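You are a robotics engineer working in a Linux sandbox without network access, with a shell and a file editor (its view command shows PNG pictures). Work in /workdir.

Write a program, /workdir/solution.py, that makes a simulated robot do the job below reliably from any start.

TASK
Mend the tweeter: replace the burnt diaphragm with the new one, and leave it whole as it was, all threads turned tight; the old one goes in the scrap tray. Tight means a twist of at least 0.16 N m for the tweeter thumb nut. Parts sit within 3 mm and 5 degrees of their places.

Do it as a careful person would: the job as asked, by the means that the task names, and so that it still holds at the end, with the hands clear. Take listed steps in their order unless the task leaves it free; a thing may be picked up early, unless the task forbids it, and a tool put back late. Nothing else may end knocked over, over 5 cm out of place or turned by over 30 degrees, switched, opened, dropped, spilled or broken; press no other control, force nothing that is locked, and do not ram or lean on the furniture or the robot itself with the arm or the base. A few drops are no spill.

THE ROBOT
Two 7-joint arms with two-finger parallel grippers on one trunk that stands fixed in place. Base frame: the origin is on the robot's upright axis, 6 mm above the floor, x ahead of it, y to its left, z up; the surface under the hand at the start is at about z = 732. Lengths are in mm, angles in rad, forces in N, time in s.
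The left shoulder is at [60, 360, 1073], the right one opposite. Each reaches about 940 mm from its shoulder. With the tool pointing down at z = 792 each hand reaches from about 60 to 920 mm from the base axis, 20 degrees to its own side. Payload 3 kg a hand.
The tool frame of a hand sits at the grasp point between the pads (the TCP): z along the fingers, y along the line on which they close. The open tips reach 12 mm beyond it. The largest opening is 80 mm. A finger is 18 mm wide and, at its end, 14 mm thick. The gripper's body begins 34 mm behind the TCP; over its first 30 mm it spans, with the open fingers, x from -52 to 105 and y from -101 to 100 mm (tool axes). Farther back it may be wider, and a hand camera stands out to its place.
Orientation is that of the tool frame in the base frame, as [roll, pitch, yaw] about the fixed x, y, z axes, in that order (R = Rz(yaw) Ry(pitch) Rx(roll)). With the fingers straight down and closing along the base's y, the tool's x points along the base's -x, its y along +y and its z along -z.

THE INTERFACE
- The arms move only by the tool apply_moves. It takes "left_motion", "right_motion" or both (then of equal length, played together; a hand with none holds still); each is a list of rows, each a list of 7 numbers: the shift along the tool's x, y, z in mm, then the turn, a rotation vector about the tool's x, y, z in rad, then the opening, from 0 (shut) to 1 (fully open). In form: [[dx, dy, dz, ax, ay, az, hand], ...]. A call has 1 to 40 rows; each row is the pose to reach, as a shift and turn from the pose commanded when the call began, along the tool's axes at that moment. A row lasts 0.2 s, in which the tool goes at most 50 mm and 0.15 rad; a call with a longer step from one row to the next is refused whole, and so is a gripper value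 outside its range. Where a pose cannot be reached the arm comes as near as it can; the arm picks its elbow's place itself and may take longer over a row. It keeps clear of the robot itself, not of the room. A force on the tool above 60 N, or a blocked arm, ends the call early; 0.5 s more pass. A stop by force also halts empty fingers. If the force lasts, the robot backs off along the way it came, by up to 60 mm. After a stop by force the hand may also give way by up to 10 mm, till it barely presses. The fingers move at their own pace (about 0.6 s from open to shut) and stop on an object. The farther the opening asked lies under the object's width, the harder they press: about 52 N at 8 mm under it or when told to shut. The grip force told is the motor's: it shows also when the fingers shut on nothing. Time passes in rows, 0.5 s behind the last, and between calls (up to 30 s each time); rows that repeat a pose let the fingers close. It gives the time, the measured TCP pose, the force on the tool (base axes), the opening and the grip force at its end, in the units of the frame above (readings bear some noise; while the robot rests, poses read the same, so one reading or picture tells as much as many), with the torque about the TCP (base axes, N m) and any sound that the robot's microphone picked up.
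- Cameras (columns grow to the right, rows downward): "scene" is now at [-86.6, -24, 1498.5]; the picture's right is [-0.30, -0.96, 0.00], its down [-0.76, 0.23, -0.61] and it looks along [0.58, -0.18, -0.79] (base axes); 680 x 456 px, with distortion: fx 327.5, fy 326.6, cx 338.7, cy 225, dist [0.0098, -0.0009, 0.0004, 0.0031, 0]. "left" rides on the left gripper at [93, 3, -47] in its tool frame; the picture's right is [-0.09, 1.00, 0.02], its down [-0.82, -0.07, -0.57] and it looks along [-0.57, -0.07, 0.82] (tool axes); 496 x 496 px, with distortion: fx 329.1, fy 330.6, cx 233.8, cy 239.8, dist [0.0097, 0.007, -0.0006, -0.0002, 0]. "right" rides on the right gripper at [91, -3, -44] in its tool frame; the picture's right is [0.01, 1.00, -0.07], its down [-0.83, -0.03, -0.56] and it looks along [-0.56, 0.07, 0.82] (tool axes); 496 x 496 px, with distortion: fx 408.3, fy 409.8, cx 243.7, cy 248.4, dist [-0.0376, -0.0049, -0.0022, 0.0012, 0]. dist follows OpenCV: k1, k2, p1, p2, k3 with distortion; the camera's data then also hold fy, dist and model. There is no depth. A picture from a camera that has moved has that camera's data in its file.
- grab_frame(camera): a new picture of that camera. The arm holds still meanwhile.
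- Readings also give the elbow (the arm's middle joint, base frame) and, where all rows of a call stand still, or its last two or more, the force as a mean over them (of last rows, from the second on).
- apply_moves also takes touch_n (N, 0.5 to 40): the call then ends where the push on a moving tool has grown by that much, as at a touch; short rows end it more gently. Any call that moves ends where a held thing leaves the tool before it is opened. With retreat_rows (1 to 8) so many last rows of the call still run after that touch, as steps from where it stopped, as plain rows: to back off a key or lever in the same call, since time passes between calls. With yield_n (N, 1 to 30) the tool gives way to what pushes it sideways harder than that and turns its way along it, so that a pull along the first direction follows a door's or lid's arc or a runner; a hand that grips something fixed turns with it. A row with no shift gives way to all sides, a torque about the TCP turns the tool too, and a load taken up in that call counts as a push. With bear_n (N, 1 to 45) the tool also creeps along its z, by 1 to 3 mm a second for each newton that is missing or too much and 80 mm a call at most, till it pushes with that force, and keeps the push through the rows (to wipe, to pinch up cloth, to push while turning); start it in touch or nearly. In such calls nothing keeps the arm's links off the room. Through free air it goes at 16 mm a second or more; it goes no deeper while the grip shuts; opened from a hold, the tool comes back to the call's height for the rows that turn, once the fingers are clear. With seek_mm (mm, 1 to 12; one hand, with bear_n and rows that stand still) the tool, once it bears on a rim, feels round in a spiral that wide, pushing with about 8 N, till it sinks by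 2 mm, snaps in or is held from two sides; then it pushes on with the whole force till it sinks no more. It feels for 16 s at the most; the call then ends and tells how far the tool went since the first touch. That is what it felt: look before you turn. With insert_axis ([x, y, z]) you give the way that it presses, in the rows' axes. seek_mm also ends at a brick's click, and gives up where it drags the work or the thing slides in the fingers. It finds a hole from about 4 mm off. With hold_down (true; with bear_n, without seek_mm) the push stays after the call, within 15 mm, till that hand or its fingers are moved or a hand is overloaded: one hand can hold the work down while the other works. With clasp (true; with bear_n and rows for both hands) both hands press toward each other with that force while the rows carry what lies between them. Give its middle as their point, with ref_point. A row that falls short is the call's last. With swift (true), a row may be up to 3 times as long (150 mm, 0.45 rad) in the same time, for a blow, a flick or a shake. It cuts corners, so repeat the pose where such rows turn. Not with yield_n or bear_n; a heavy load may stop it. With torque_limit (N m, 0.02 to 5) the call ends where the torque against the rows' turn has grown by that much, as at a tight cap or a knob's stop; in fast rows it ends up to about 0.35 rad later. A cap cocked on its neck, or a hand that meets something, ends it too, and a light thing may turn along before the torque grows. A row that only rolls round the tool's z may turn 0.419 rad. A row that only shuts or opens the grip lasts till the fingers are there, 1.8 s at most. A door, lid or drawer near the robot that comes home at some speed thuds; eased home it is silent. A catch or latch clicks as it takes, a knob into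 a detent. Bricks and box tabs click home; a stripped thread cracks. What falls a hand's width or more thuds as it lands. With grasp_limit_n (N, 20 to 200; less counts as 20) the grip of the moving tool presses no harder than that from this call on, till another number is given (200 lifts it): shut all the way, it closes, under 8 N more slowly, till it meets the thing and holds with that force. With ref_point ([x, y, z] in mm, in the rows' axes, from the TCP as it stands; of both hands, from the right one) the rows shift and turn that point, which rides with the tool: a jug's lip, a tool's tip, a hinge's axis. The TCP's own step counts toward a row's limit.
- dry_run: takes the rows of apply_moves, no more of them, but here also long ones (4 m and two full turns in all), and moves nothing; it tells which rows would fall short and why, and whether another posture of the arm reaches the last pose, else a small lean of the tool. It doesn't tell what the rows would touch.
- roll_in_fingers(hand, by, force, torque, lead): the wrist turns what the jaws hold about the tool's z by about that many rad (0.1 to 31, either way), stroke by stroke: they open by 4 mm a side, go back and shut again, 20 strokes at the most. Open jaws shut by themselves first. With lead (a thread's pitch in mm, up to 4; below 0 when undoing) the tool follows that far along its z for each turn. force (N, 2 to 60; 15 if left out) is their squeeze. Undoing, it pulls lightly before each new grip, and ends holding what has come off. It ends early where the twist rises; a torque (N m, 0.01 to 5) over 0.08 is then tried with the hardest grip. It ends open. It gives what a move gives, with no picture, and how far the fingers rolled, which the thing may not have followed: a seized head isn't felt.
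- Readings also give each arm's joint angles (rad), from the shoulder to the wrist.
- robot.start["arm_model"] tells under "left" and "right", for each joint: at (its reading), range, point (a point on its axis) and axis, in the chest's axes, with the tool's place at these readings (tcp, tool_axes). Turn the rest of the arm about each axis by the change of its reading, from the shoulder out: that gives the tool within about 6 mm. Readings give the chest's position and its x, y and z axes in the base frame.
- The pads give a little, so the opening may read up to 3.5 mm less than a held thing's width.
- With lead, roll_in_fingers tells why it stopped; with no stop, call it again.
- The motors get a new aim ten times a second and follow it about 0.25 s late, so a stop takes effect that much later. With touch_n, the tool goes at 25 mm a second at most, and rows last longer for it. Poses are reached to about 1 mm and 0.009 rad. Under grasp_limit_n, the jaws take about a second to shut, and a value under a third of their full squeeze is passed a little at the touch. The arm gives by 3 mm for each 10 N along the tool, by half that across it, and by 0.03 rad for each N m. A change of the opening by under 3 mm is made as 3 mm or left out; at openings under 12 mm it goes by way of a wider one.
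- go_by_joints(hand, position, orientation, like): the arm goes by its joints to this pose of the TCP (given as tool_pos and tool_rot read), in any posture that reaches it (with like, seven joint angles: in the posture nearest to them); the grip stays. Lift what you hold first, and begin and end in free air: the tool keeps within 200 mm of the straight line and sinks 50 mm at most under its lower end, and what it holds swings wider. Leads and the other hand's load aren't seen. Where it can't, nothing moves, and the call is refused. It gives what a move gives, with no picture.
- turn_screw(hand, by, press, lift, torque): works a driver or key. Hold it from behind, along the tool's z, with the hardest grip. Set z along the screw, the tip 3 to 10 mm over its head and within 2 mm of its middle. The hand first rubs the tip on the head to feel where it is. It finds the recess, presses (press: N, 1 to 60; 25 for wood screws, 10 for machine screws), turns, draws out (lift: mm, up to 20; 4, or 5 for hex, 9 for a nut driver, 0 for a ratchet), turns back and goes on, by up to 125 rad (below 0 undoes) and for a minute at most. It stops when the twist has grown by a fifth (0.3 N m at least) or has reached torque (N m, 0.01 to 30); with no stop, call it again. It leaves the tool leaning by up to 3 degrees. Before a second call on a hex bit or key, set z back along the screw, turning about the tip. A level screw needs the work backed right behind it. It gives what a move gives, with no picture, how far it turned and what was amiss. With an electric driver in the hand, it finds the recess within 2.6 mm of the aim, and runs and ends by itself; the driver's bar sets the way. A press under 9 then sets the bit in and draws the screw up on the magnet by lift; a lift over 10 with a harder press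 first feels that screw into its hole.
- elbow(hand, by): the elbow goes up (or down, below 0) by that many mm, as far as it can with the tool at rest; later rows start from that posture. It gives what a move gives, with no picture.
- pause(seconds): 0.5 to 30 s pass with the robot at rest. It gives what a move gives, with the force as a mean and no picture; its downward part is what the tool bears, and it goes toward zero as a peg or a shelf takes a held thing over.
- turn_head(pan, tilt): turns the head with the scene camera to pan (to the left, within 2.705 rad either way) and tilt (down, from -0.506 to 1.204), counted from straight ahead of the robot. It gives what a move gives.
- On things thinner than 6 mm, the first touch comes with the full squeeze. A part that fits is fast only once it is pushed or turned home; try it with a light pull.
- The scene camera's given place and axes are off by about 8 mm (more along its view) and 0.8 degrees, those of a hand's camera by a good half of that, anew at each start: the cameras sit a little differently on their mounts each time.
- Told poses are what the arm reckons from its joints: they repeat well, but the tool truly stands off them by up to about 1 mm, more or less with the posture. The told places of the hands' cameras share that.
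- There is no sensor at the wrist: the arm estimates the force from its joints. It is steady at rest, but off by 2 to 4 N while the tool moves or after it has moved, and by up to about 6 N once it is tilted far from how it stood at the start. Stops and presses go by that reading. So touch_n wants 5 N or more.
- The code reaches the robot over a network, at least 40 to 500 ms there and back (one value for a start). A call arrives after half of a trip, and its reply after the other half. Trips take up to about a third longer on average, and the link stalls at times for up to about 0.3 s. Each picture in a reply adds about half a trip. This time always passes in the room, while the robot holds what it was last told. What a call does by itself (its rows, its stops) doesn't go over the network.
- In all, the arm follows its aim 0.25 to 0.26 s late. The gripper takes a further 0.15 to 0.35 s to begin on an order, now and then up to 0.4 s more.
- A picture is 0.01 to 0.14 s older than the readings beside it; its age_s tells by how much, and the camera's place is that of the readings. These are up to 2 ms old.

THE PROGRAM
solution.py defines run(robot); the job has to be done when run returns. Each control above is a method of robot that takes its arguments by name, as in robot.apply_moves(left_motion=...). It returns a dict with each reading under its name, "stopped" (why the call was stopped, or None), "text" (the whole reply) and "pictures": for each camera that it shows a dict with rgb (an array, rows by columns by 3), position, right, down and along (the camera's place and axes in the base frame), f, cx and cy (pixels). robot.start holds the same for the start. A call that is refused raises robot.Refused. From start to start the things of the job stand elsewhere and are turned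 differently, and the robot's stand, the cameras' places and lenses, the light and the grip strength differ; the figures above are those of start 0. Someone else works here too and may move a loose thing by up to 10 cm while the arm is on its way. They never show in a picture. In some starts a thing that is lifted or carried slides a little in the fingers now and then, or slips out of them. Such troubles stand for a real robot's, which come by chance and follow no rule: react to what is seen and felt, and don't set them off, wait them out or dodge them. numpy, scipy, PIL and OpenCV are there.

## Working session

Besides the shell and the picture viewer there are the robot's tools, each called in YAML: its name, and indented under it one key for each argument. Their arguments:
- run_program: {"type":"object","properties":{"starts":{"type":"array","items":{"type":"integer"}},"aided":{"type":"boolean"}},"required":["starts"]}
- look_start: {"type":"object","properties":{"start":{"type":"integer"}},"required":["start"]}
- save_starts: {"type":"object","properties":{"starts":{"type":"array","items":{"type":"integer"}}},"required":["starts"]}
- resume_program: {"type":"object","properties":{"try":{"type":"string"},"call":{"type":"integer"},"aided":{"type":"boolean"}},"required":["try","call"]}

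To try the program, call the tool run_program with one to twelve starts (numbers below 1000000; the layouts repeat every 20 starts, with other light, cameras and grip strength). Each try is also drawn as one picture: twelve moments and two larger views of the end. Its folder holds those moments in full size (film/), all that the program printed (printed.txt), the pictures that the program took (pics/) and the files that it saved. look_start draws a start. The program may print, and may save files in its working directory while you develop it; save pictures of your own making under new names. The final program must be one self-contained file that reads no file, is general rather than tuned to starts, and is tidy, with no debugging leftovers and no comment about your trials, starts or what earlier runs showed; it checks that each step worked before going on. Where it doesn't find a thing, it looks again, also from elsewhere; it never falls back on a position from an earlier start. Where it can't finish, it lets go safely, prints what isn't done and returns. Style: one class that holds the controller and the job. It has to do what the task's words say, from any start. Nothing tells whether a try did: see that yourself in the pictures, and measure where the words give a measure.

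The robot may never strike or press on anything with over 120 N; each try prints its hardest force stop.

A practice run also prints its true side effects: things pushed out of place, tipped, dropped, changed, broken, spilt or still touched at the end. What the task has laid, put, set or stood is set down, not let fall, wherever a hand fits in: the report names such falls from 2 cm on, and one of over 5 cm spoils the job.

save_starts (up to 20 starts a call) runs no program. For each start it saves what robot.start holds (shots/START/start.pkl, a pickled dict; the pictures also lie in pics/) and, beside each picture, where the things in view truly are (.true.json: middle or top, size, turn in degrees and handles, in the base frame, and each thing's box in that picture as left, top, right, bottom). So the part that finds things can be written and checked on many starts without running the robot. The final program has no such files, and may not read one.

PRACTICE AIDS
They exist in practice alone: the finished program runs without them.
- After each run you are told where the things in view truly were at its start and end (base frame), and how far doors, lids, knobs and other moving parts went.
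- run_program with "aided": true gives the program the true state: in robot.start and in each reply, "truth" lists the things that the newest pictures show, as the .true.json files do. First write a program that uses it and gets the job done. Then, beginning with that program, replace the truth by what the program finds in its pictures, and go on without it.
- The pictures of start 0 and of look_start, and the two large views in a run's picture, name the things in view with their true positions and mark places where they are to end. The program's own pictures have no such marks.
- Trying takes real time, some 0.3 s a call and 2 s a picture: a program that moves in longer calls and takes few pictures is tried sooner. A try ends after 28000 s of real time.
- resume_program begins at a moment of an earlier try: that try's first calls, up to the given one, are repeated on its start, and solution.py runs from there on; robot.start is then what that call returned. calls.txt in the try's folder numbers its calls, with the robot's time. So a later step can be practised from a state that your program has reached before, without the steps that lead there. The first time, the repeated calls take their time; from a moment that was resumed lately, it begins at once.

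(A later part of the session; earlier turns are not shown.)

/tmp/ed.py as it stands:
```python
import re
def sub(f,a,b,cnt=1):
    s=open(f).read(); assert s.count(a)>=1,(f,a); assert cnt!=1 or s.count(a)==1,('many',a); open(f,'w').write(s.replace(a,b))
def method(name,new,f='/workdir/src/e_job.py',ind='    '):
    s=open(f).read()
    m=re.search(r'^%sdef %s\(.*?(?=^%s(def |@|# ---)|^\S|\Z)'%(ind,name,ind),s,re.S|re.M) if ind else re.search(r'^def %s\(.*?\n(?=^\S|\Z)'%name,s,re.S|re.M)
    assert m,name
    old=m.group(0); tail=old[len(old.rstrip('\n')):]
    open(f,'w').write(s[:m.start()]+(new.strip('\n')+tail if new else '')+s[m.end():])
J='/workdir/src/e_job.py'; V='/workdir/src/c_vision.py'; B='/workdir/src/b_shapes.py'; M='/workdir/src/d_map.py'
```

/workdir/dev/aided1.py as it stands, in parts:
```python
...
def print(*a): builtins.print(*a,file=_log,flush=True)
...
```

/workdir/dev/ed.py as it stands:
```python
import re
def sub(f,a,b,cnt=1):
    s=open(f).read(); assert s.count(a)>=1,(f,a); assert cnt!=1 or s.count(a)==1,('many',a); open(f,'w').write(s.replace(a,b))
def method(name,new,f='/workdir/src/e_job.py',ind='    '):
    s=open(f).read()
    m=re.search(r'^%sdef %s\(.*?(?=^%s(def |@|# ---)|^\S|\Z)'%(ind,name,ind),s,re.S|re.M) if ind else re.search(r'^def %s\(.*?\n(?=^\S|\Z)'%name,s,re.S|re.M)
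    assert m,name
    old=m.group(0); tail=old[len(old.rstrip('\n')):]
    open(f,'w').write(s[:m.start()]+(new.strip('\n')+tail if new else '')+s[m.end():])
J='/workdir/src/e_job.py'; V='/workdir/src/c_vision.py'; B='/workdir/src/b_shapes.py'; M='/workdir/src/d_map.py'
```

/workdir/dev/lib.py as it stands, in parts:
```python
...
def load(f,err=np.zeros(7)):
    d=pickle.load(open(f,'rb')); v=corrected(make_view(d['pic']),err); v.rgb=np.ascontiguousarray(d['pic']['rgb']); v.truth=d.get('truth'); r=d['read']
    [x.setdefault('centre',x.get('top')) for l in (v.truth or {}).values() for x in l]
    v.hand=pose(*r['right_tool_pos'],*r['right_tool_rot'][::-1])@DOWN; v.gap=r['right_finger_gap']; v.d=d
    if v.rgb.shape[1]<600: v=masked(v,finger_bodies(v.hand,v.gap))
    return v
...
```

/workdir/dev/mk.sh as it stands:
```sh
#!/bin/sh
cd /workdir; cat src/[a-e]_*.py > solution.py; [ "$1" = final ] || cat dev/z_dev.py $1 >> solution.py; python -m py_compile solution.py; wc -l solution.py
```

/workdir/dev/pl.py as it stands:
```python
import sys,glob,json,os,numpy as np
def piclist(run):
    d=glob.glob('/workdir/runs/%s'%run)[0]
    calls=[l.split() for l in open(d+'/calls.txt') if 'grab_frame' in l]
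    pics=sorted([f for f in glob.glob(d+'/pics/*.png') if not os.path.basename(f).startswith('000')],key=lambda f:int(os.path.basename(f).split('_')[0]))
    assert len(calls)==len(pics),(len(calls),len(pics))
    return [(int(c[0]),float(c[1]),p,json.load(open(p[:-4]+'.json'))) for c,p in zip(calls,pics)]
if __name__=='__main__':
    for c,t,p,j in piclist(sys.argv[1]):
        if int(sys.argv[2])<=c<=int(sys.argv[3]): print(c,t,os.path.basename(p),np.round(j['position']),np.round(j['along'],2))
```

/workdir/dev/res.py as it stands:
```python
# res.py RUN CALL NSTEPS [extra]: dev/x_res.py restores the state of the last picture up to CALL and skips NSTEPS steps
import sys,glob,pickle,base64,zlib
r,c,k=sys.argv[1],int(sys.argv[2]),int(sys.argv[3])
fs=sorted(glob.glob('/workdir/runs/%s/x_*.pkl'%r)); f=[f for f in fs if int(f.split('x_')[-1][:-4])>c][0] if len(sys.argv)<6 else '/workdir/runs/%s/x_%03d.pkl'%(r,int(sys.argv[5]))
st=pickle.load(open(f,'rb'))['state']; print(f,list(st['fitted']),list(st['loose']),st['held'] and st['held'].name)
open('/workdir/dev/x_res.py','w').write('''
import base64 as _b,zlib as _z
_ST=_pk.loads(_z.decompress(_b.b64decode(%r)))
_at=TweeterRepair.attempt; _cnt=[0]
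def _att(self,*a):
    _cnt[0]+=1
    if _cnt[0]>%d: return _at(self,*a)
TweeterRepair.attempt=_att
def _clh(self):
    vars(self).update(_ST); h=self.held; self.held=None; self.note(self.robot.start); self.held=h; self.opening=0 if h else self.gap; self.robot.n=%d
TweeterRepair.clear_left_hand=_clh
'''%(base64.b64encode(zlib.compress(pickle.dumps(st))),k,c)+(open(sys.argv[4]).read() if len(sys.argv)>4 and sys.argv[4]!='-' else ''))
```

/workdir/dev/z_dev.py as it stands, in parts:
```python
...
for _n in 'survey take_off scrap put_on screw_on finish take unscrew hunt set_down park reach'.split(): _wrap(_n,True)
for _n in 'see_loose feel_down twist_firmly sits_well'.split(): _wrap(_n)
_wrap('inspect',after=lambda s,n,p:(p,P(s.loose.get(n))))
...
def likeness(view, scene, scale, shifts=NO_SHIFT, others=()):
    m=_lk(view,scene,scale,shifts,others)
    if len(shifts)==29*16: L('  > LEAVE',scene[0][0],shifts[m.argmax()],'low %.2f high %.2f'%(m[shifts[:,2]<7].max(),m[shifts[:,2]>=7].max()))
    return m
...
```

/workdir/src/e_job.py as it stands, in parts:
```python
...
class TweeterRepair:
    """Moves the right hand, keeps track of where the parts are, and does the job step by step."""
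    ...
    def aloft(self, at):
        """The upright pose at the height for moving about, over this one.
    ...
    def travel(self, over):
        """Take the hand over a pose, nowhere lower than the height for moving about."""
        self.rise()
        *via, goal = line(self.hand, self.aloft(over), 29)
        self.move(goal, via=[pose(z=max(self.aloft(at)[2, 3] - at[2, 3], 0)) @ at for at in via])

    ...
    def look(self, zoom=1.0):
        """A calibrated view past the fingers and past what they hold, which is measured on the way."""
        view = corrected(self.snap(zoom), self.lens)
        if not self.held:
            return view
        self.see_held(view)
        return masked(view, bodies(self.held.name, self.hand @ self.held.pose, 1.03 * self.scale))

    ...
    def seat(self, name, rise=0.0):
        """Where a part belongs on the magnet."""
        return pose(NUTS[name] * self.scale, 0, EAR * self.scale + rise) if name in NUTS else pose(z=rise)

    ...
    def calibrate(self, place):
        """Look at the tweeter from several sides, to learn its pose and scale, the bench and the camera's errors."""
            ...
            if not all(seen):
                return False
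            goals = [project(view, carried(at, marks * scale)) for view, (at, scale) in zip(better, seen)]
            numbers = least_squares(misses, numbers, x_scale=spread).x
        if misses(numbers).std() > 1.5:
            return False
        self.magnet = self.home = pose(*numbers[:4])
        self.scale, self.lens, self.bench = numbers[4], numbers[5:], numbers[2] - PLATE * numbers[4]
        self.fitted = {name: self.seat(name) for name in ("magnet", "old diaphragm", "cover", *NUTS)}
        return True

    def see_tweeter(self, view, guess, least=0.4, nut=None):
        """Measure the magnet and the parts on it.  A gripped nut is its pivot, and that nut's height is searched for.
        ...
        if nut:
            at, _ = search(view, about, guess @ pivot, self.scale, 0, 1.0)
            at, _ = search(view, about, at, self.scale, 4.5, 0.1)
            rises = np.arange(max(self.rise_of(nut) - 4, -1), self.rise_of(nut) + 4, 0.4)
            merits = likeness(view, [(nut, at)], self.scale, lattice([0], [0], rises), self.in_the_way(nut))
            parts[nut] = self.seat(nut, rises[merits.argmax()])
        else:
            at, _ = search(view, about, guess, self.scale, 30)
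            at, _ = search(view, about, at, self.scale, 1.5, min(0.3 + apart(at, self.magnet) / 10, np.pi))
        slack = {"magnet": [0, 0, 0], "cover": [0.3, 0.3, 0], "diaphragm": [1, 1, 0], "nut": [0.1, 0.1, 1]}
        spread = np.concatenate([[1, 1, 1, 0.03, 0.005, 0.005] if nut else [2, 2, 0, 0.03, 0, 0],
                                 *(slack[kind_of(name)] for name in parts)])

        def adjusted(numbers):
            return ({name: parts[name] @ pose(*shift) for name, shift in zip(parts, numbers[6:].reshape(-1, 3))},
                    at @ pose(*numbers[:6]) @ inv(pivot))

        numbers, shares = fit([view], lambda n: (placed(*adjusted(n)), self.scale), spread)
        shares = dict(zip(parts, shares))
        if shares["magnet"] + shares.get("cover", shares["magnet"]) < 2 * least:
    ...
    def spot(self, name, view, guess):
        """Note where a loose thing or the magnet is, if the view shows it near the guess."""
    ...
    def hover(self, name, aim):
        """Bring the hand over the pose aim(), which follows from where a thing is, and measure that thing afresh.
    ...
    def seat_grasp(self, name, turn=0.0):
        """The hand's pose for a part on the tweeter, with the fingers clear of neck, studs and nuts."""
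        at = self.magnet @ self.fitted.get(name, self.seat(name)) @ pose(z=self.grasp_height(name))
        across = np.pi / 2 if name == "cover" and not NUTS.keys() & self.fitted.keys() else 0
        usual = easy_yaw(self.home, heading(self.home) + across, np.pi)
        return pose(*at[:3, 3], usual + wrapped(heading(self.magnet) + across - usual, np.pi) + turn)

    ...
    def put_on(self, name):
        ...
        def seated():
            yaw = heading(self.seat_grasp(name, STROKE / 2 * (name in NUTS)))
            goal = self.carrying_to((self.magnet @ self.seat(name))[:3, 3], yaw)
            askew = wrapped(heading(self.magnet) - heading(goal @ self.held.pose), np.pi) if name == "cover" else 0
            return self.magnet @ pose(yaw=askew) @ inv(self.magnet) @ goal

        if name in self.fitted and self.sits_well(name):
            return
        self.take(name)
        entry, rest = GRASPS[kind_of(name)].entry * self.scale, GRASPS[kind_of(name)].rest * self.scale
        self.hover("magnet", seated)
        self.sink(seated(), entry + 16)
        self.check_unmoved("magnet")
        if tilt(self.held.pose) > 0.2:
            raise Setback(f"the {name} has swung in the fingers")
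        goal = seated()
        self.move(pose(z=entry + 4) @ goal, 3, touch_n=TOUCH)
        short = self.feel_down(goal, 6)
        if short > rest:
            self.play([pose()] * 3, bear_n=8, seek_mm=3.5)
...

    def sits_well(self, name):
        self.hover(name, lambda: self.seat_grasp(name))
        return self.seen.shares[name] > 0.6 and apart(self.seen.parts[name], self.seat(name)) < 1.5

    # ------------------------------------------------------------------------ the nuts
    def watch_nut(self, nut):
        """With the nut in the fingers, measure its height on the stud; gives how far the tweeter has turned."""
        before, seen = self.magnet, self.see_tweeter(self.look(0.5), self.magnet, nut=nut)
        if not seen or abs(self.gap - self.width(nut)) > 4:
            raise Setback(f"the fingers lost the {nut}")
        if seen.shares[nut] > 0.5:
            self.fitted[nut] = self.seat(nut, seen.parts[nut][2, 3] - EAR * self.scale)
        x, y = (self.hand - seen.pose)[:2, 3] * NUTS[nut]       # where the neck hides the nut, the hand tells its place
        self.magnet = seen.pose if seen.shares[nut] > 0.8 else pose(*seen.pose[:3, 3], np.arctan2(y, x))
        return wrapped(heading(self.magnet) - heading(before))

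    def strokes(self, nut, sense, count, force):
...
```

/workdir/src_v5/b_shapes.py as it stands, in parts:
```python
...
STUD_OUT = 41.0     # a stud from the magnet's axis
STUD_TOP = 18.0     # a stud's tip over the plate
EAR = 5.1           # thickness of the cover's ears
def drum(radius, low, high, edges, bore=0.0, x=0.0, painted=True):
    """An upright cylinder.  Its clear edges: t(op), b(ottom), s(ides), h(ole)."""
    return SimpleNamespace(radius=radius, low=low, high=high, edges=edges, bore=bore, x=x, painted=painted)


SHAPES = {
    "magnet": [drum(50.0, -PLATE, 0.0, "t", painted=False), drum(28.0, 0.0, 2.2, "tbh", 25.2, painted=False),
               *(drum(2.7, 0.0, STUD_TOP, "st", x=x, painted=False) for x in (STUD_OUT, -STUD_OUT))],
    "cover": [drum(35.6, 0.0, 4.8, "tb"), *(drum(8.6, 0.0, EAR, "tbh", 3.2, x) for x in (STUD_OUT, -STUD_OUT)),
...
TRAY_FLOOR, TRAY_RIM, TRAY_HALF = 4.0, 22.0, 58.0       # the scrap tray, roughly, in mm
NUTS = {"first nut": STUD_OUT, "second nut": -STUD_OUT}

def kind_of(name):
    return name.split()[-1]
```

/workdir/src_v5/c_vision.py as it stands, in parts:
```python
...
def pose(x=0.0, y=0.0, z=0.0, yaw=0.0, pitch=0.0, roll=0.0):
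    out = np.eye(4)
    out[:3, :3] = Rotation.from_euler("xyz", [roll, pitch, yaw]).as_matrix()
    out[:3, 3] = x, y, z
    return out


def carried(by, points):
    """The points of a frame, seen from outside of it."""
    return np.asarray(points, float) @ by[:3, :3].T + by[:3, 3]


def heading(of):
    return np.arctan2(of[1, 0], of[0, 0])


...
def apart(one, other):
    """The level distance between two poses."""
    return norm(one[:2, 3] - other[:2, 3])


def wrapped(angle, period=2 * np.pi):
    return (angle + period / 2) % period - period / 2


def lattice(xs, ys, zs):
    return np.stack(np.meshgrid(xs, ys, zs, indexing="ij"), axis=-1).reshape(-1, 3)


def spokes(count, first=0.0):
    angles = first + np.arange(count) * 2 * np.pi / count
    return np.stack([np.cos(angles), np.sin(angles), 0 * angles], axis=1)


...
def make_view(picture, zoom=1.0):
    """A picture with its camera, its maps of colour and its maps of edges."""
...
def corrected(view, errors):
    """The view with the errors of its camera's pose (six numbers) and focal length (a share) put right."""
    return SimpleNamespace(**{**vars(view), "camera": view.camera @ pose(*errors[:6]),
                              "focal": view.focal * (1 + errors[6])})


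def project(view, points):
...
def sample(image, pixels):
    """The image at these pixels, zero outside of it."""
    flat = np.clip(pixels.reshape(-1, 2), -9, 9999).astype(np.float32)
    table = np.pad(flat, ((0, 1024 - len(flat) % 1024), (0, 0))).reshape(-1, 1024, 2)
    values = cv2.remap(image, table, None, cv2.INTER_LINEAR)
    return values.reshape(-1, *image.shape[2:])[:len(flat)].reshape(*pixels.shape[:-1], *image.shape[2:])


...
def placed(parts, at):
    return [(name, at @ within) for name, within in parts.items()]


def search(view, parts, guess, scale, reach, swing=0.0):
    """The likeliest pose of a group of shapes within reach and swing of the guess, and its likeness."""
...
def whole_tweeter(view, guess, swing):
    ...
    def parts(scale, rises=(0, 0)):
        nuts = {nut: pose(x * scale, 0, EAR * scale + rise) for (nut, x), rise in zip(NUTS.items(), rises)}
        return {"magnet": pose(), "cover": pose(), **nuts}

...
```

View /workdir/pics/a.png

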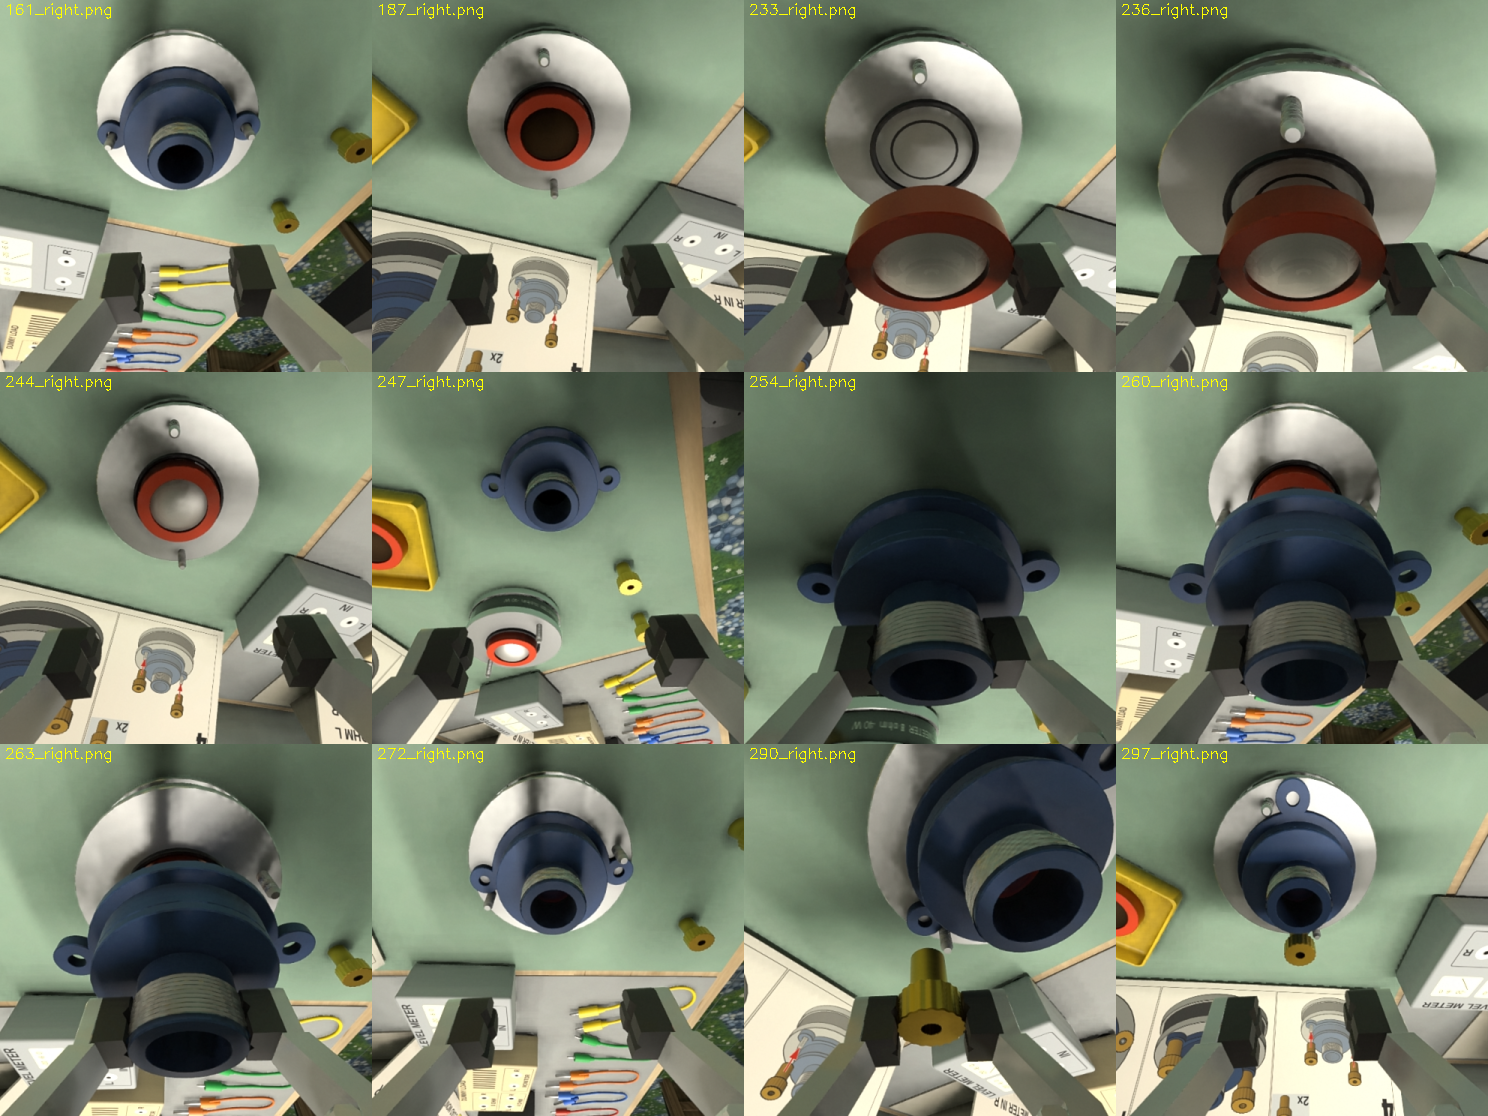

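```bash
cd /workdir && cp -r src src_v6 && cd dev && cat > /tmp/e.py <<'E'
exec(open('ed.py').read())
sub(B,'''"tbh", 25.2, painted=False),
               *(drum(2.7, 0.0, STUD_TOP, "st", x=x, painted=False) for x in (STUD_OUT, -STUD_OUT))],''','''"tbh", 25.2, painted=False)],
    "studs": [drum(2.7, 0.0, STUD_TOP, "st", x=x, painted=False) for x in (STUD_OUT, -STUD_OUT)],''')
sub(V,'''return {"magnet": pose(), "cover": pose(), **nuts}''','''return {"magnet": pose(), "cover": pose(), **nuts}''')
sub(J,'''("magnet", "old diaphragm", "cover", *NUTS)}''','''("magnet", "studs", "old diaphragm", "cover", *NUTS)}''')
sub(J,'''slack = {"magnet": [0, 0, 0], "cover": [0.3, 0.3, 0],''','''slack = {"cover": [0.3, 0.3, 0],''')
sub(J,'''*(slack[kind_of(name)] for name in parts)''','''*(slack.get(kind_of(name), [0, 0, 0]) for name in parts)''')
E
python /tmp/e.py; cat > t37.py <<'E'
exec(open('lib.py').read())
import re
def jobs(pat):
  for d in sorted(glob.glob('/workdir/runs/%s_start*'%pat)):
    if not os.path.exists(d+'/log.txt'): continue
    T=open(d+'/log.txt').read(); n=None
    for l in T.split('\n'):
        m=re.search(r'#(\d+) pic right',l)
        if m: n=int(m[1])
        if l.startswith('  > tw') and n and 'fir' not in l and 'sec' not in l:
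            x=pickle.load(open(d+'/x_%03d.pkl'%n,'rb')); st=x['state']; tag=d.split('/')[-1]+':%d'%n; n=None
            if NUTS.keys()&st['fitted'].keys(): continue
            job=TweeterRepair.__new__(TweeterRepair); vars(job).update(st)
            job.fitted={'magnet':pose(),'studs':pose(),**job.fitted}
            job.robot=SimpleNamespace(grab_frame=lambda camera,x=x:{'pictures':{'right':x['pic']}})
            yield tag,job,x,l
if __name__=='__main__':
  R=[]
  for tag,job,x,l in jobs(sys.argv[1]):
    v=job.look(); s=job.see_tweeter(v,job.magnet,0.2); t=x['truth']['horn tweeter magnet'][0]
    if not s: print(tag,'none',l); continue
    turns=np.linspace(-np.pi/2,np.pi/2,79); others=[(n,a) for n,a in placed(s.parts,s.pose) if n!='studs']
    m=np.array([likeness(v,[('studs',s.pose@pose(yaw=a))],job.scale,others=others)[0] for a in turns])
    kind=('covered' if 'cover' in job.fitted else 'bare')+' '+(job.held.name if job.held else '-')+(' high' if job.hand[2,3]>job.aloft(job.hand)[2,3]-8 else ' low')
    R.append((tag,kind,s.shares['magnet'],s.shares['studs'],m[abs(turns)<.1].max(),m[abs(turns)>.2].max(),np.degrees(wrapped(heading(s.pose)-np.radians(t['yaw']),np.pi))))
  pickle.dump(R,open('studs_%s.pkl'%sys.argv[2],'wb'))
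E
(python t37.py '02[789]' a &  python t37.py '03[29]' b; wait); python - <<'E'
import pickle,numpy as np
np.set_printoptions(precision=2,suppress=True,linewidth=200)
R=pickle.load(open('studs_a.pkl','rb'))+pickle.load(open('studs_b.pkl','rb'))
for k in sorted({r[1] for r in R}):
    A=np.array([r[2:] for r in R if r[1]==k]); print(k,len(A))
    for n,c in (('mag',A[:,0]),('studs',A[:,1]),('like',A[:,2]),('other',A[:,3]),('diff',A[:,2]-A[:,3]),('yawerr',A[:,4])): print('    ',n,np.percentile(c,[0,2,10,50,90,98,100]))
E
```

```text
bare - high 118
     mag [0.83 0.9  0.93 0.97 0.99 1.   1.  ]
     studs [0.61 0.74 0.8  0.89 0.93 0.96 1.  ]
     like [0.29 0.33 0.41 0.5  0.54 0.57 0.58]
     other [-0.   -0.    0.01  0.02  0.04  0.06  0.1 ]
     diff [0.19 0.31 0.39 0.47 0.52 0.54 0.56]
     yawerr [-0.97 -0.53 -0.34  0.05  0.49  0.6   0.65]
bare - low 59
     mag [0.66 0.72 0.8  0.88 0.91 0.92 0.94]
     studs [0.63 0.65 0.68 0.76 0.8  0.82 0.85]
     like [0.27 0.3  0.32 0.37 0.45 0.49 0.5 ]
     other [-0.01 -0.01 -0.    0.03  0.06  0.08  0.1 ]
     diff [0.24 0.25 0.29 0.34 0.41 0.46 0.47]
     yawerr [-0.98 -0.55 -0.37  0.06  0.47  0.59  0.73]
bare cover high 59
     mag [0.89 0.89 0.91 0.97 0.99 1.   1.  ]
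     studs [0.65 0.68 0.72 0.8  0.86 0.92 0.93]
     like [0.11 0.15 0.21 0.28 0.4  0.49 0.51]
     other [0.01 0.01 0.03 0.06 0.1  0.12 0.13]
     diff [0.03 0.07 0.15 0.22 0.34 0.42 0.46]
     yawerr [-2.4  -1.46 -1.02  0.07  1.    1.34  1.36]
bare cover low 59
     mag [0.67 0.76 0.8  0.88 0.92 0.94 0.95]
     studs [0.4  0.43 0.57 0.76 0.86 0.93 0.95]
     like [0.07 0.1  0.12 0.16 0.21 0.23 0.24]
     other [0.02 0.02 0.04 0.06 0.12 0.14 0.15]
     diff [-0.03  0.    0.02  0.1   0.13  0.15  0.18]
     yawerr [-2.91 -1.56 -0.89  0.15  1.15  1.42  1.47]
bare new diaphragm high 59
     mag [0.79 0.83 0.87 0.91 0.94 0.95 0.98]
     studs [0.39 0.55 0.71 0.78 0.83 0.83 0.88]
     like [0.08 0.09 0.13 0.23 0.28 0.31 0.37]
     other [-0.    0.01  0.01  0.03  0.09  0.11  0.15]
     diff [0.03 0.04 0.07 0.19 0.25 0.29 0.34]
     yawerr [-1.04 -0.48 -0.4   0.06  0.47  0.73  7.47]
bare new diaphragm low 59
     mag [0.59 0.64 0.7  0.84 0.88 0.9  0.91]
     studs [0.44 0.44 0.54 0.75 0.83 0.88 0.9 ]
     like [0.06 0.07 0.1  0.15 0.2  0.23 0.24]
     other [0.01 0.01 0.02 0.05 0.11 0.13 0.13]
     diff [-0.04 -0.    0.02  0.1   0.16  0.19  0.19]
     yawerr [-8.52 -0.67 -0.39  0.05  0.62  8.09 13.85]
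covered - high 118
     mag [0.88 0.91 0.94 0.98 0.99 1.   1.  ]
     studs [0.6  0.66 0.71 0.79 0.84 0.89 0.91]
     like [0.06 0.07 0.14 0.24 0.3  0.33 0.35]
     other [-0.01 -0.    0.01  0.03  0.08  0.09  0.12]
     diff [0.01 0.04 0.06 0.21 0.28 0.3  0.31]
     yawerr [-1.06 -0.94 -0.61  0.07  0.71  1.16  1.39]
covered - low 59
     mag [0.74 0.77 0.9  0.96 0.99 0.99 1.  ]
     studs [0.51 0.56 0.59 0.7  0.77 0.81 0.81]
     like [0.16 0.17 0.2  0.25 0.29 0.29 0.3 ]
     other [0.04 0.04 0.04 0.08 0.17 0.19 0.19]
     diff [0.04 0.06 0.09 0.17 0.21 0.23 0.23]
     yawerr [-0.93 -0.77 -0.5   0.04  0.54  0.79  0.81]
covered first nut high 59
     mag [0.78 0.81 0.92 0.96 0.99 1.   1.  ]
     studs [0.58 0.59 0.64 0.74 0.83 0.9  0.92]
     like [0.11 0.12 0.21 0.29 0.38 0.42 0.45]
     other [0.06 0.07 0.09 0.13 0.17 0.22 0.22]
     diff [-0.06 -0.05  0.07  0.16  0.27  0.32  0.35]
     yawerr [-0.89 -0.83 -0.58  0.07  0.78  1.31  1.47]
covered first nut low 59
     mag [0.62 0.8  0.83 0.93 0.97 1.   1.  ]
     studs [0.33 0.41 0.57 0.71 0.83 0.85 0.98]
     like [0.06 0.09 0.1  0.23 0.37 0.39 0.42]
     other [0.07 0.07 0.09 0.13 0.25 0.3  0.35]
     diff [-0.15 -0.14 -0.11  0.07  0.27  0.31  0.33]
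     yawerr [-0.9  -0.87 -0.61 -0.02  0.71  1.19  1.34]
```

```bash
cd /workdir/dev && cat > t38.py <<'E'
exec(open('t37.py').read().split("if __name__")[0])
from pl import piclist
def measures(job,v,s):
    turns=np.linspace(-np.pi/2,np.pi/2,79); others=[(n,a) for n,a in placed(s.parts,s.pose) if n!='studs']
    m=np.array([likeness(v,[('studs',s.pose@pose(yaw=a))],job.scale,others=others)[0] for a in turns])
    blue=sample(v.paints['cover'],project(v,carried(s.pose,lattice([-STUD_OUT,STUD_OUT],[0],np.arange(7,17.1,1))*job.scale))).reshape(2,-1)
    return [s.shares['studs'],m[abs(turns)<.1].max(),m[abs(turns)>.15].max(),turns[m.argmax()],*blue.mean(axis=1)]
PL=piclist('040_start184'); P=[x for x in PL if 'right' in x[2]][3:9]
job=TweeterRepair.__new__(TweeterRepair); job.scale,job.bench=1.1,735.; job.loose={}
def vw(x):
    c,t,p,j=x; j['rgb']=np.array(Image.open(p).convert('RGB')); v=make_view(j); v.clear[335:]=0; return v
job.snap=lambda: vw(P.pop(0)); job.move=lambda *a:0
print(job.calibrate([595,-81]),job.magnet[:3,3],job.scale,job.bench,job.lens.tolist())
pickle.dump((job.magnet,job.scale,job.bench,job.lens),open('cal184.pkl','wb'))
for n in NUTS: del job.fitted[n]
for x in PL:
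    if x[0] in (134,238,262,273,275,286):
        v=corrected(vw(x),job.lens); s=job.see_tweeter(v,job.magnet@pose(yaw=-.25*(x[0]>200)),0.2); print(x[0],np.degrees(heading(s.pose)).round(1),np.array(measures(job,v,s)))
R=[]
for tag,job,x,l in jobs('0[23][2789]'):
    if 'cover' in job.fitted and not job.held and job.hand[2,3]>job.aloft(job.hand)[2,3]-8:
        v=job.look(); R.append(measures(job,v,job.see_tweeter(v,job.magnet,0.2)))
        if R[-1][1]-R[-1][2]<.06 or max(R[-1][4:])>.1: print(tag,np.array(R[-1]))
print(len(R)); print(np.percentile(R,[0,2,10,50,90,98,100],axis=0).T)
E
python t38.py
```

```text
True [594.56 -81.45 784.7 ] 1.1798823665151696 746.4719929392071 [-1.4736335423265916, 2.509183615651226, 7.648024541085808, -0.0038946266936440376, 0.003730152625187291, -0.0004722292429075678, 0.0089518364885209]
134 14.8 [0.79 0.17 0.07 0.   0.   0.  ]
238 -1.7 [ 0.47 -0.02  0.34 -1.41  0.71  0.65]
262 -2.2 [0.63 0.1  0.17 0.32 0.   0.37]
273 1.8 [0.34 0.06 0.22 0.28 0.66 0.  ]
275 1.9 [0.43 0.04 0.12 0.24 0.49 0.  ]
286 2.0 [0.53 0.13 0.2  0.28 0.   0.44]
027_start102:155 [0.79 0.1  0.06 0.   0.   0.  ]
027_start102:253 [0.79 0.06 0.05 0.   0.   0.  ]
027_start108:252 [ 0.8   0.07  0.03 -0.04  0.    0.  ]
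027_start118:139 [0.77 0.08 0.03 0.   0.   0.  ]
027_start118:230 [0.74 0.08 0.06 0.   0.   0.  ]
028_start121:269 [0.74 0.13 0.08 0.   0.   0.  ]
028_start124:255 [0.81 0.13 0.08 0.   0.   0.  ]
029_start126:303 [0.76 0.16 0.12 0.   0.   0.  ]
032_start141:153 [0.8  0.14 0.08 0.   0.   0.  ]
032_start145:151 [0.69 0.24 0.03 0.   0.12 0.39]
032_start145:243 [0.74 0.23 0.04 0.   0.16 0.31]
032_start148:135 [0.74 0.07 0.02 0.   0.   0.  ]
032_start148:248 [ 0.79  0.07  0.02 -0.04  0.    0.  ]
039_start164:147 [0.73 0.17 0.12 0.   0.   0.  ]
119
[[ 0.6   0.66  0.71  0.79  0.84  0.89  0.91]
 [ 0.06  0.07  0.14  0.24  0.3   0.33  0.35]
 [-0.01  0.    0.01  0.03  0.08  0.09  0.12]
 [-0.04 -0.03  0.    0.    0.    0.    0.04]
 [ 0.    0.    0.    0.    0.    0.04  0.16]
 [ 0.    0.    0.    0.    0.    0.01  0.39]]
```

```bash
cd /workdir/dev && python - <<'E'
s=open('t38.py').read()
a=s.index('def measures'); b=s.index('PL=')
s=s[:a]+'''def measures(job,v,s):
    out=[]
    for x in NUTS.values():
        ear,stud=(np.median(sample(v.logs[...,2]-v.logs[...,0],project(v,carried(s.pose,(p+[x,0,EAR])*job.scale)))) for p in (6*spokes(16),lattice([0],[0],np.arange(4,11))))
        out.append(ear-stud)
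    return out+[np.mean(out),ear]
'''+s[b:].replace("R[-1][1]-R[-1][2]<.06 or max(R[-1][4:])>.1","min(R[-1][:2])<.3")
open('t39.py','w').write(s)
E
python t39.py
```

```text
True [594.56 -81.45 784.7 ] 1.1798823665151696 746.4719929392071 [-1.4736335423265916, 2.509183615651226, 7.648024541085808, -0.0038946266936440376, 0.003730152625187291, -0.0004722292429075678, 0.0089518364885209]
134 14.8 [0.39 0.44 0.42 0.34]
238 -1.7 [-0.01 -0.06 -0.03  0.33]
262 -2.2 [0.63 0.39 0.51 0.33]
273 1.8 [ 1.2  -0.03  0.59  0.4 ]
275 1.9 [ 0.91 -0.05  0.43  0.3 ]
286 2.0 [0.31 0.41 0.36 0.34]
022_start66:298 [0.43 0.29 0.36 0.39]
027_start102:155 [0.4  0.3  0.35 0.34]
027_start106:135 [0.36 0.25 0.31 0.37]
027_start106:233 [0.41 0.25 0.33 0.36]
028_start121:269 [0.35 0.26 0.3  0.31]
028_start135:137 [0.29 0.59 0.44 0.66]
029_start126:135 [0.32 0.25 0.28 0.29]
029_start126:303 [0.34 0.27 0.3  0.31]
029_start135:137 [0.3  0.59 0.44 0.65]
029_start135:236 [0.29 0.58 0.44 0.63]
032_start140:254 [0.3  0.61 0.45 0.62]
032_start141:153 [0.39 0.26 0.32 0.44]
032_start141:250 [0.36 0.26 0.31 0.43]
032_start144:130 [0.3  0.41 0.36 0.32]
032_start146:194 [0.39 0.3  0.34 0.34]
032_start146:292 [0.41 0.25 0.33 0.34]
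039_start175:270 [0.28 0.52 0.4  0.57]
039_start96:142 [0.27 0.49 0.38 0.5 ]
039_start96:244 [0.29 0.45 0.37 0.49]
039_start99:161 [0.29 0.54 0.42 0.46]
119
[[0.27 0.29 0.31 0.39 0.52 0.58 0.62]
 [0.25 0.25 0.31 0.49 0.59 0.61 0.63]
 [0.28 0.31 0.35 0.44 0.52 0.55 0.55]
 [0.29 0.32 0.38 0.52 0.65 0.72 0.75]]
```

```bash
cd /workdir && cp src_v6/* src/ && cd dev && cat > /tmp/e.py <<'E'
exec(open('ed.py').read())
sub(J,'''            at, _ = search(view, about, at, self.scale, 1.5, min(0.3 + apart(at, self.magnet) / 10, np.pi))
''','''            swing = np.pi / 2 if self.held and self.held.name == "cover" else 0.3 + apart(at, self.magnet) / 10
            at, _ = search(view, about, at, self.scale, 1.5, min(swing, np.pi))
''')
sub(J,'''        self.hover("magnet", seated)
''','''        self.hover("magnet", lambda: seated() @ pose(x=30 * (name == "cover")))     # it would hide the studs
        self.travel(seated())
''')
method('sits_well','''
    def sits_well(self, name):
        self.hover(name, lambda: self.seat_grasp(name))
        if name == "cover" and not NUTS.keys() & self.fitted.keys() and not self.studs_in_ears():
            return False
        return self.seen.shares[name] > 0.6 and apart(self.seen.parts[name], self.seat(name)) < 1.5

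    def studs_in_ears(self):
        """Seen from across, a stud that stands in an ear hides some of the ear's blue rim."""
        def blueness(points):
            places = [carried(self.magnet @ self.seat(nut), points * self.scale) for nut in NUTS]
            return np.median(sample(view.logs[..., 2] - view.logs[..., 0], project(view, places)))

        view = self.look()
        return blueness(6 * spokes(16)) - blueness(lattice([0], [0], np.arange(4, 11))) > 0.12
''')
sub(J,'''     # it would hide the studs
        self.travel(seated())
''','''     # it would hide the studs
''')
sub('z_dev.py',"twist_firmly sits_well'","twist_firmly sits_well studs_in_ears'")
E
python /tmp/e.py; cat > t40.py <<'E'
exec(open('t37.py').read().split("if __name__")[0].replace("job.fitted={'magnet':pose(),'studs':pose(),**job.fitted}",""))
from pl import piclist
import base64,zlib
res=[]
for tag,job,x,l in jobs('0[23][2789]'):
    if 'cover' in job.fitted and not job.held and job.hand[2,3]>job.aloft(job.hand)[2,3]-8:
        job.spot('magnet',job.look(),job.magnet); res.append(job.studs_in_ears())
print(len(res),sum(res))
PL=piclist('040_start184'); magnet,scale,bench,lens=pickle.load(open('cal184.pkl','rb'))
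st=[x['state'] for tag,job,x,l in jobs('039') if '164' in tag and 'cover' in job.fitted and 'new diaphragm' in job.fitted][0]
st.update(scale=scale,bench=bench,lens=lens,home=magnet,magnet=pose(594,-81,magnet[2,3],np.radians(-1.7)))
st['loose']['first nut']=pose(452,6,bench); st['loose']['second nut']=pose(441,-87,bench); print(st['loose'].keys(),st['fitted'].keys())
src=open('res.py').read(); tpl=src.split("write('''")[1].split("'''%")[0]
open('x_res.py','w').write(tpl%(base64.b64encode(zlib.compress(pickle.dumps(st))),7,237))
E
python t40.py; cd ..; dev/mk.sh dev/x_res.py; python dev/lint.py | grep -v "unused local"
```

```text
119 119
dict_keys(['tray', 'first nut', 'second nut', 'old diaphragm']) dict_keys(['magnet', 'new diaphragm', 'cover'])
1509 solution.py
unused globals {'run'}
unknown self. set() unused methods {'run', '__init__'}
long []
```

resume_program:
  try: "040_start184"
  call: 237
  aided: true

```text
start 184: the program ran to its end; ended at 847 s after 219 calls; force stops 0; side effects: none; picture: runs/041_start184/film.png
truly, at the start (base frame, mm): horn tweeter magnet middle [595.0, -81.0, 777.0], turned -163.0 degrees; throat cover middle [595.0, -81.0, 811.0], turned -163.0 degrees; new diaphragm middle [468.0, -440.0, 756.0], turned 157.0 degrees; tweeter thumb nut middle [642.0, -67.0, 810.0], turned -129.0 degrees; tweeter thumb nut middle [549.0, -95.0, 809.0], turned 116.0 degrees; scrap top [628.0, -261.0, 751.0], turned 138.0 degrees; level meter middle [715.0, 95.0, 773.0], turned -99.0 degrees; dummy load middle [721.0, 292.0, 773.0], turned -105.0 degrees; yellow plug middle [562.0, 155.0, 753.0], turned -81.0 degrees; yellow plug middle [555.0, 194.0, 753.0], turned -78.0 degrees; green plug middle [561.0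, 235.0, 753.0], turned -124.0 degrees; green plug middle [573.0, 298.0, 753.0], turned -106.0 degrees; scrap tray middle [628.0, -261.0, 758.0], turned 138.0 degrees; yellow patch lead middle [469.0, 154.0, 750.0]; orange plug middle [590.0, 370.0, 754.0], turned -97.0 degrees; green patch lead middle [481.0, 297.0, 750.0]
truly, at the end (base frame, mm): horn tweeter magnet middle [596.0, -81.0, 777.0], turned -165.0 degrees; throat cover middle [595.0, -81.0, 811.0], turned -165.0 degrees; new diaphragm middle [597.0, -81.0, 794.0], turned -110.0 degrees; tweeter thumb nut middle [643.0, -69.0, 808.0], turned 30.0 degrees; tweeter thumb nut middle [549.0, -94.0, 808.0], turned -170.0 degrees; burnt diaphragm middle [629.0, -260.0, 759.0], turned -93.0 degrees; scrap top [628.0, -261.0, 751.0], turned 138.0 degrees; scrap tray middle [628.0, -261.0, 758.0], turned 138.0 degrees; level meter middle [715.0, 95.0, 773.0], turned -99.0 degrees; leaflet middle [852.0, -206.0, 885.0], turned -101.0 degrees; yellow plug middle [562.0, 155.0, 753.0], turned -81.0 degrees; yellow patch lead middle [469.0, 154.0, 750.0]; yellow plug middle [555.0, 194.0, 753.0], turned -78.0 degrees; green patch lead middle [481.0, 297.0, 750.0]; orange plug middle [590.0, 370.0, 754.0], turned -97.0 degrees; green plug middle [573.0, 298.0, 753.0], turned -106.0 degrees
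The first nut is tight, at 0.42 N m.
The second nut is tight, at 0.48 N m.
The tweeter is mended.
```

```bash
cd /workdir && grep -v "pic right" runs/041_start184/log.txt | head -52 | cut -c1-150 | grep -v "^    #"
```

```text
        TRUE mag[595 -82 747 y-165 t0] cov[595 -82 786 y178 t0] new[596 -82 786 y-110 t0] nut[456 9 747 y143 t0] [441 -87 747 y-114 t0] tray[628 -261 
== put_on [cover] real 508
  > tw (594.4 -82.9 784.7 y-1.7 t0.0) 0.78 cov(-0.1 0.6 0.0)0.82
  > studs_in_ears [] -> False 
  > sits_well [cover] -> False 
== take [cover] real 512
== reach [cover] real 512
  > tw (594.2 -82.9 784.7 y-1.7 t0.0) 0.75 cov(-0.1 0.6 0.0)0.83
  > tw (594.9 -82.8 784.7 y-1.8 t0.0) 0.63 cov(-0.1 0.6 0.0)0.84
        TRUE cov[595 -82 810 y178 t0]
        TRUE cov[594 -82 856 y178 t0]
  > lift [cover] -> None {name:cover gap:37.600 scale:1.186 pose:(0.3 -0.4 -41.8 y-90.3 t0.3)}
        TRUE cov[596 -53 855 y179 t1]
        TRUE cov[596 -52 855 y179 t1]
  > see_held [] -> None {name:cover gap:37.600 scale:1.186 pose:(0.3 -0.4 -41.8 y-90.3 t0.3)}
  > tw (594.3 -82.5 784.7 y15.3 t0.0) 0.90 new(0.7 -0.1 0.0)1.00
        TRUE cov[594 -82 855 y-165 t0]
        TRUE cov[595 -82 823 y-164 t0]
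  > see_held [] -> None {name:cover gap:37.600 scale:1.186 pose:(0.3 -0.4 -41.8 y-90.3 t0.3)}
  > tw (594.7 -82.8 784.7 y-58.4 t0.0) 0.75
        TRUE cov[595 -82 810 y-164 t0]
        TRUE cov[595 -81 786 y-165 t0]
  > feel_down [6] -> 0.563 
        TRUE cov[595 -82 786 y-165 t0]
  > LEAVE cover [-0.96 -0.26 -1.  ] low 0.69 high 0.30
  > tw (594.3 -82.7 784.7 y15.1 t0.0) 0.86 cov(-0.3 0.4 0.0)0.89
  > studs_in_ears [] -> True 
  > sits_well [cover] -> True 
== screw_on [first nut] real 551
== put_on [first nut] real 551
== take [first nut] real 551
== reach [first nut] real 551
  > see_loose [first nut] -> (455.4 7.4 746.5 y0.0 t0.0) 
```

```bash
cd /workdir && dev/mk.sh final && wc -l solution.py && python dev/lint.py | grep -v "unused local"; cp solution.py dev/final_042.py; grep -n "open(\|pickle\|truth\|imwrite\|save" solution.py | head
```

```text
1414 solution.py
1414 solution.py
unused globals {'run'}
unknown self. set() unused methods {'run', '__init__'}
long []
```

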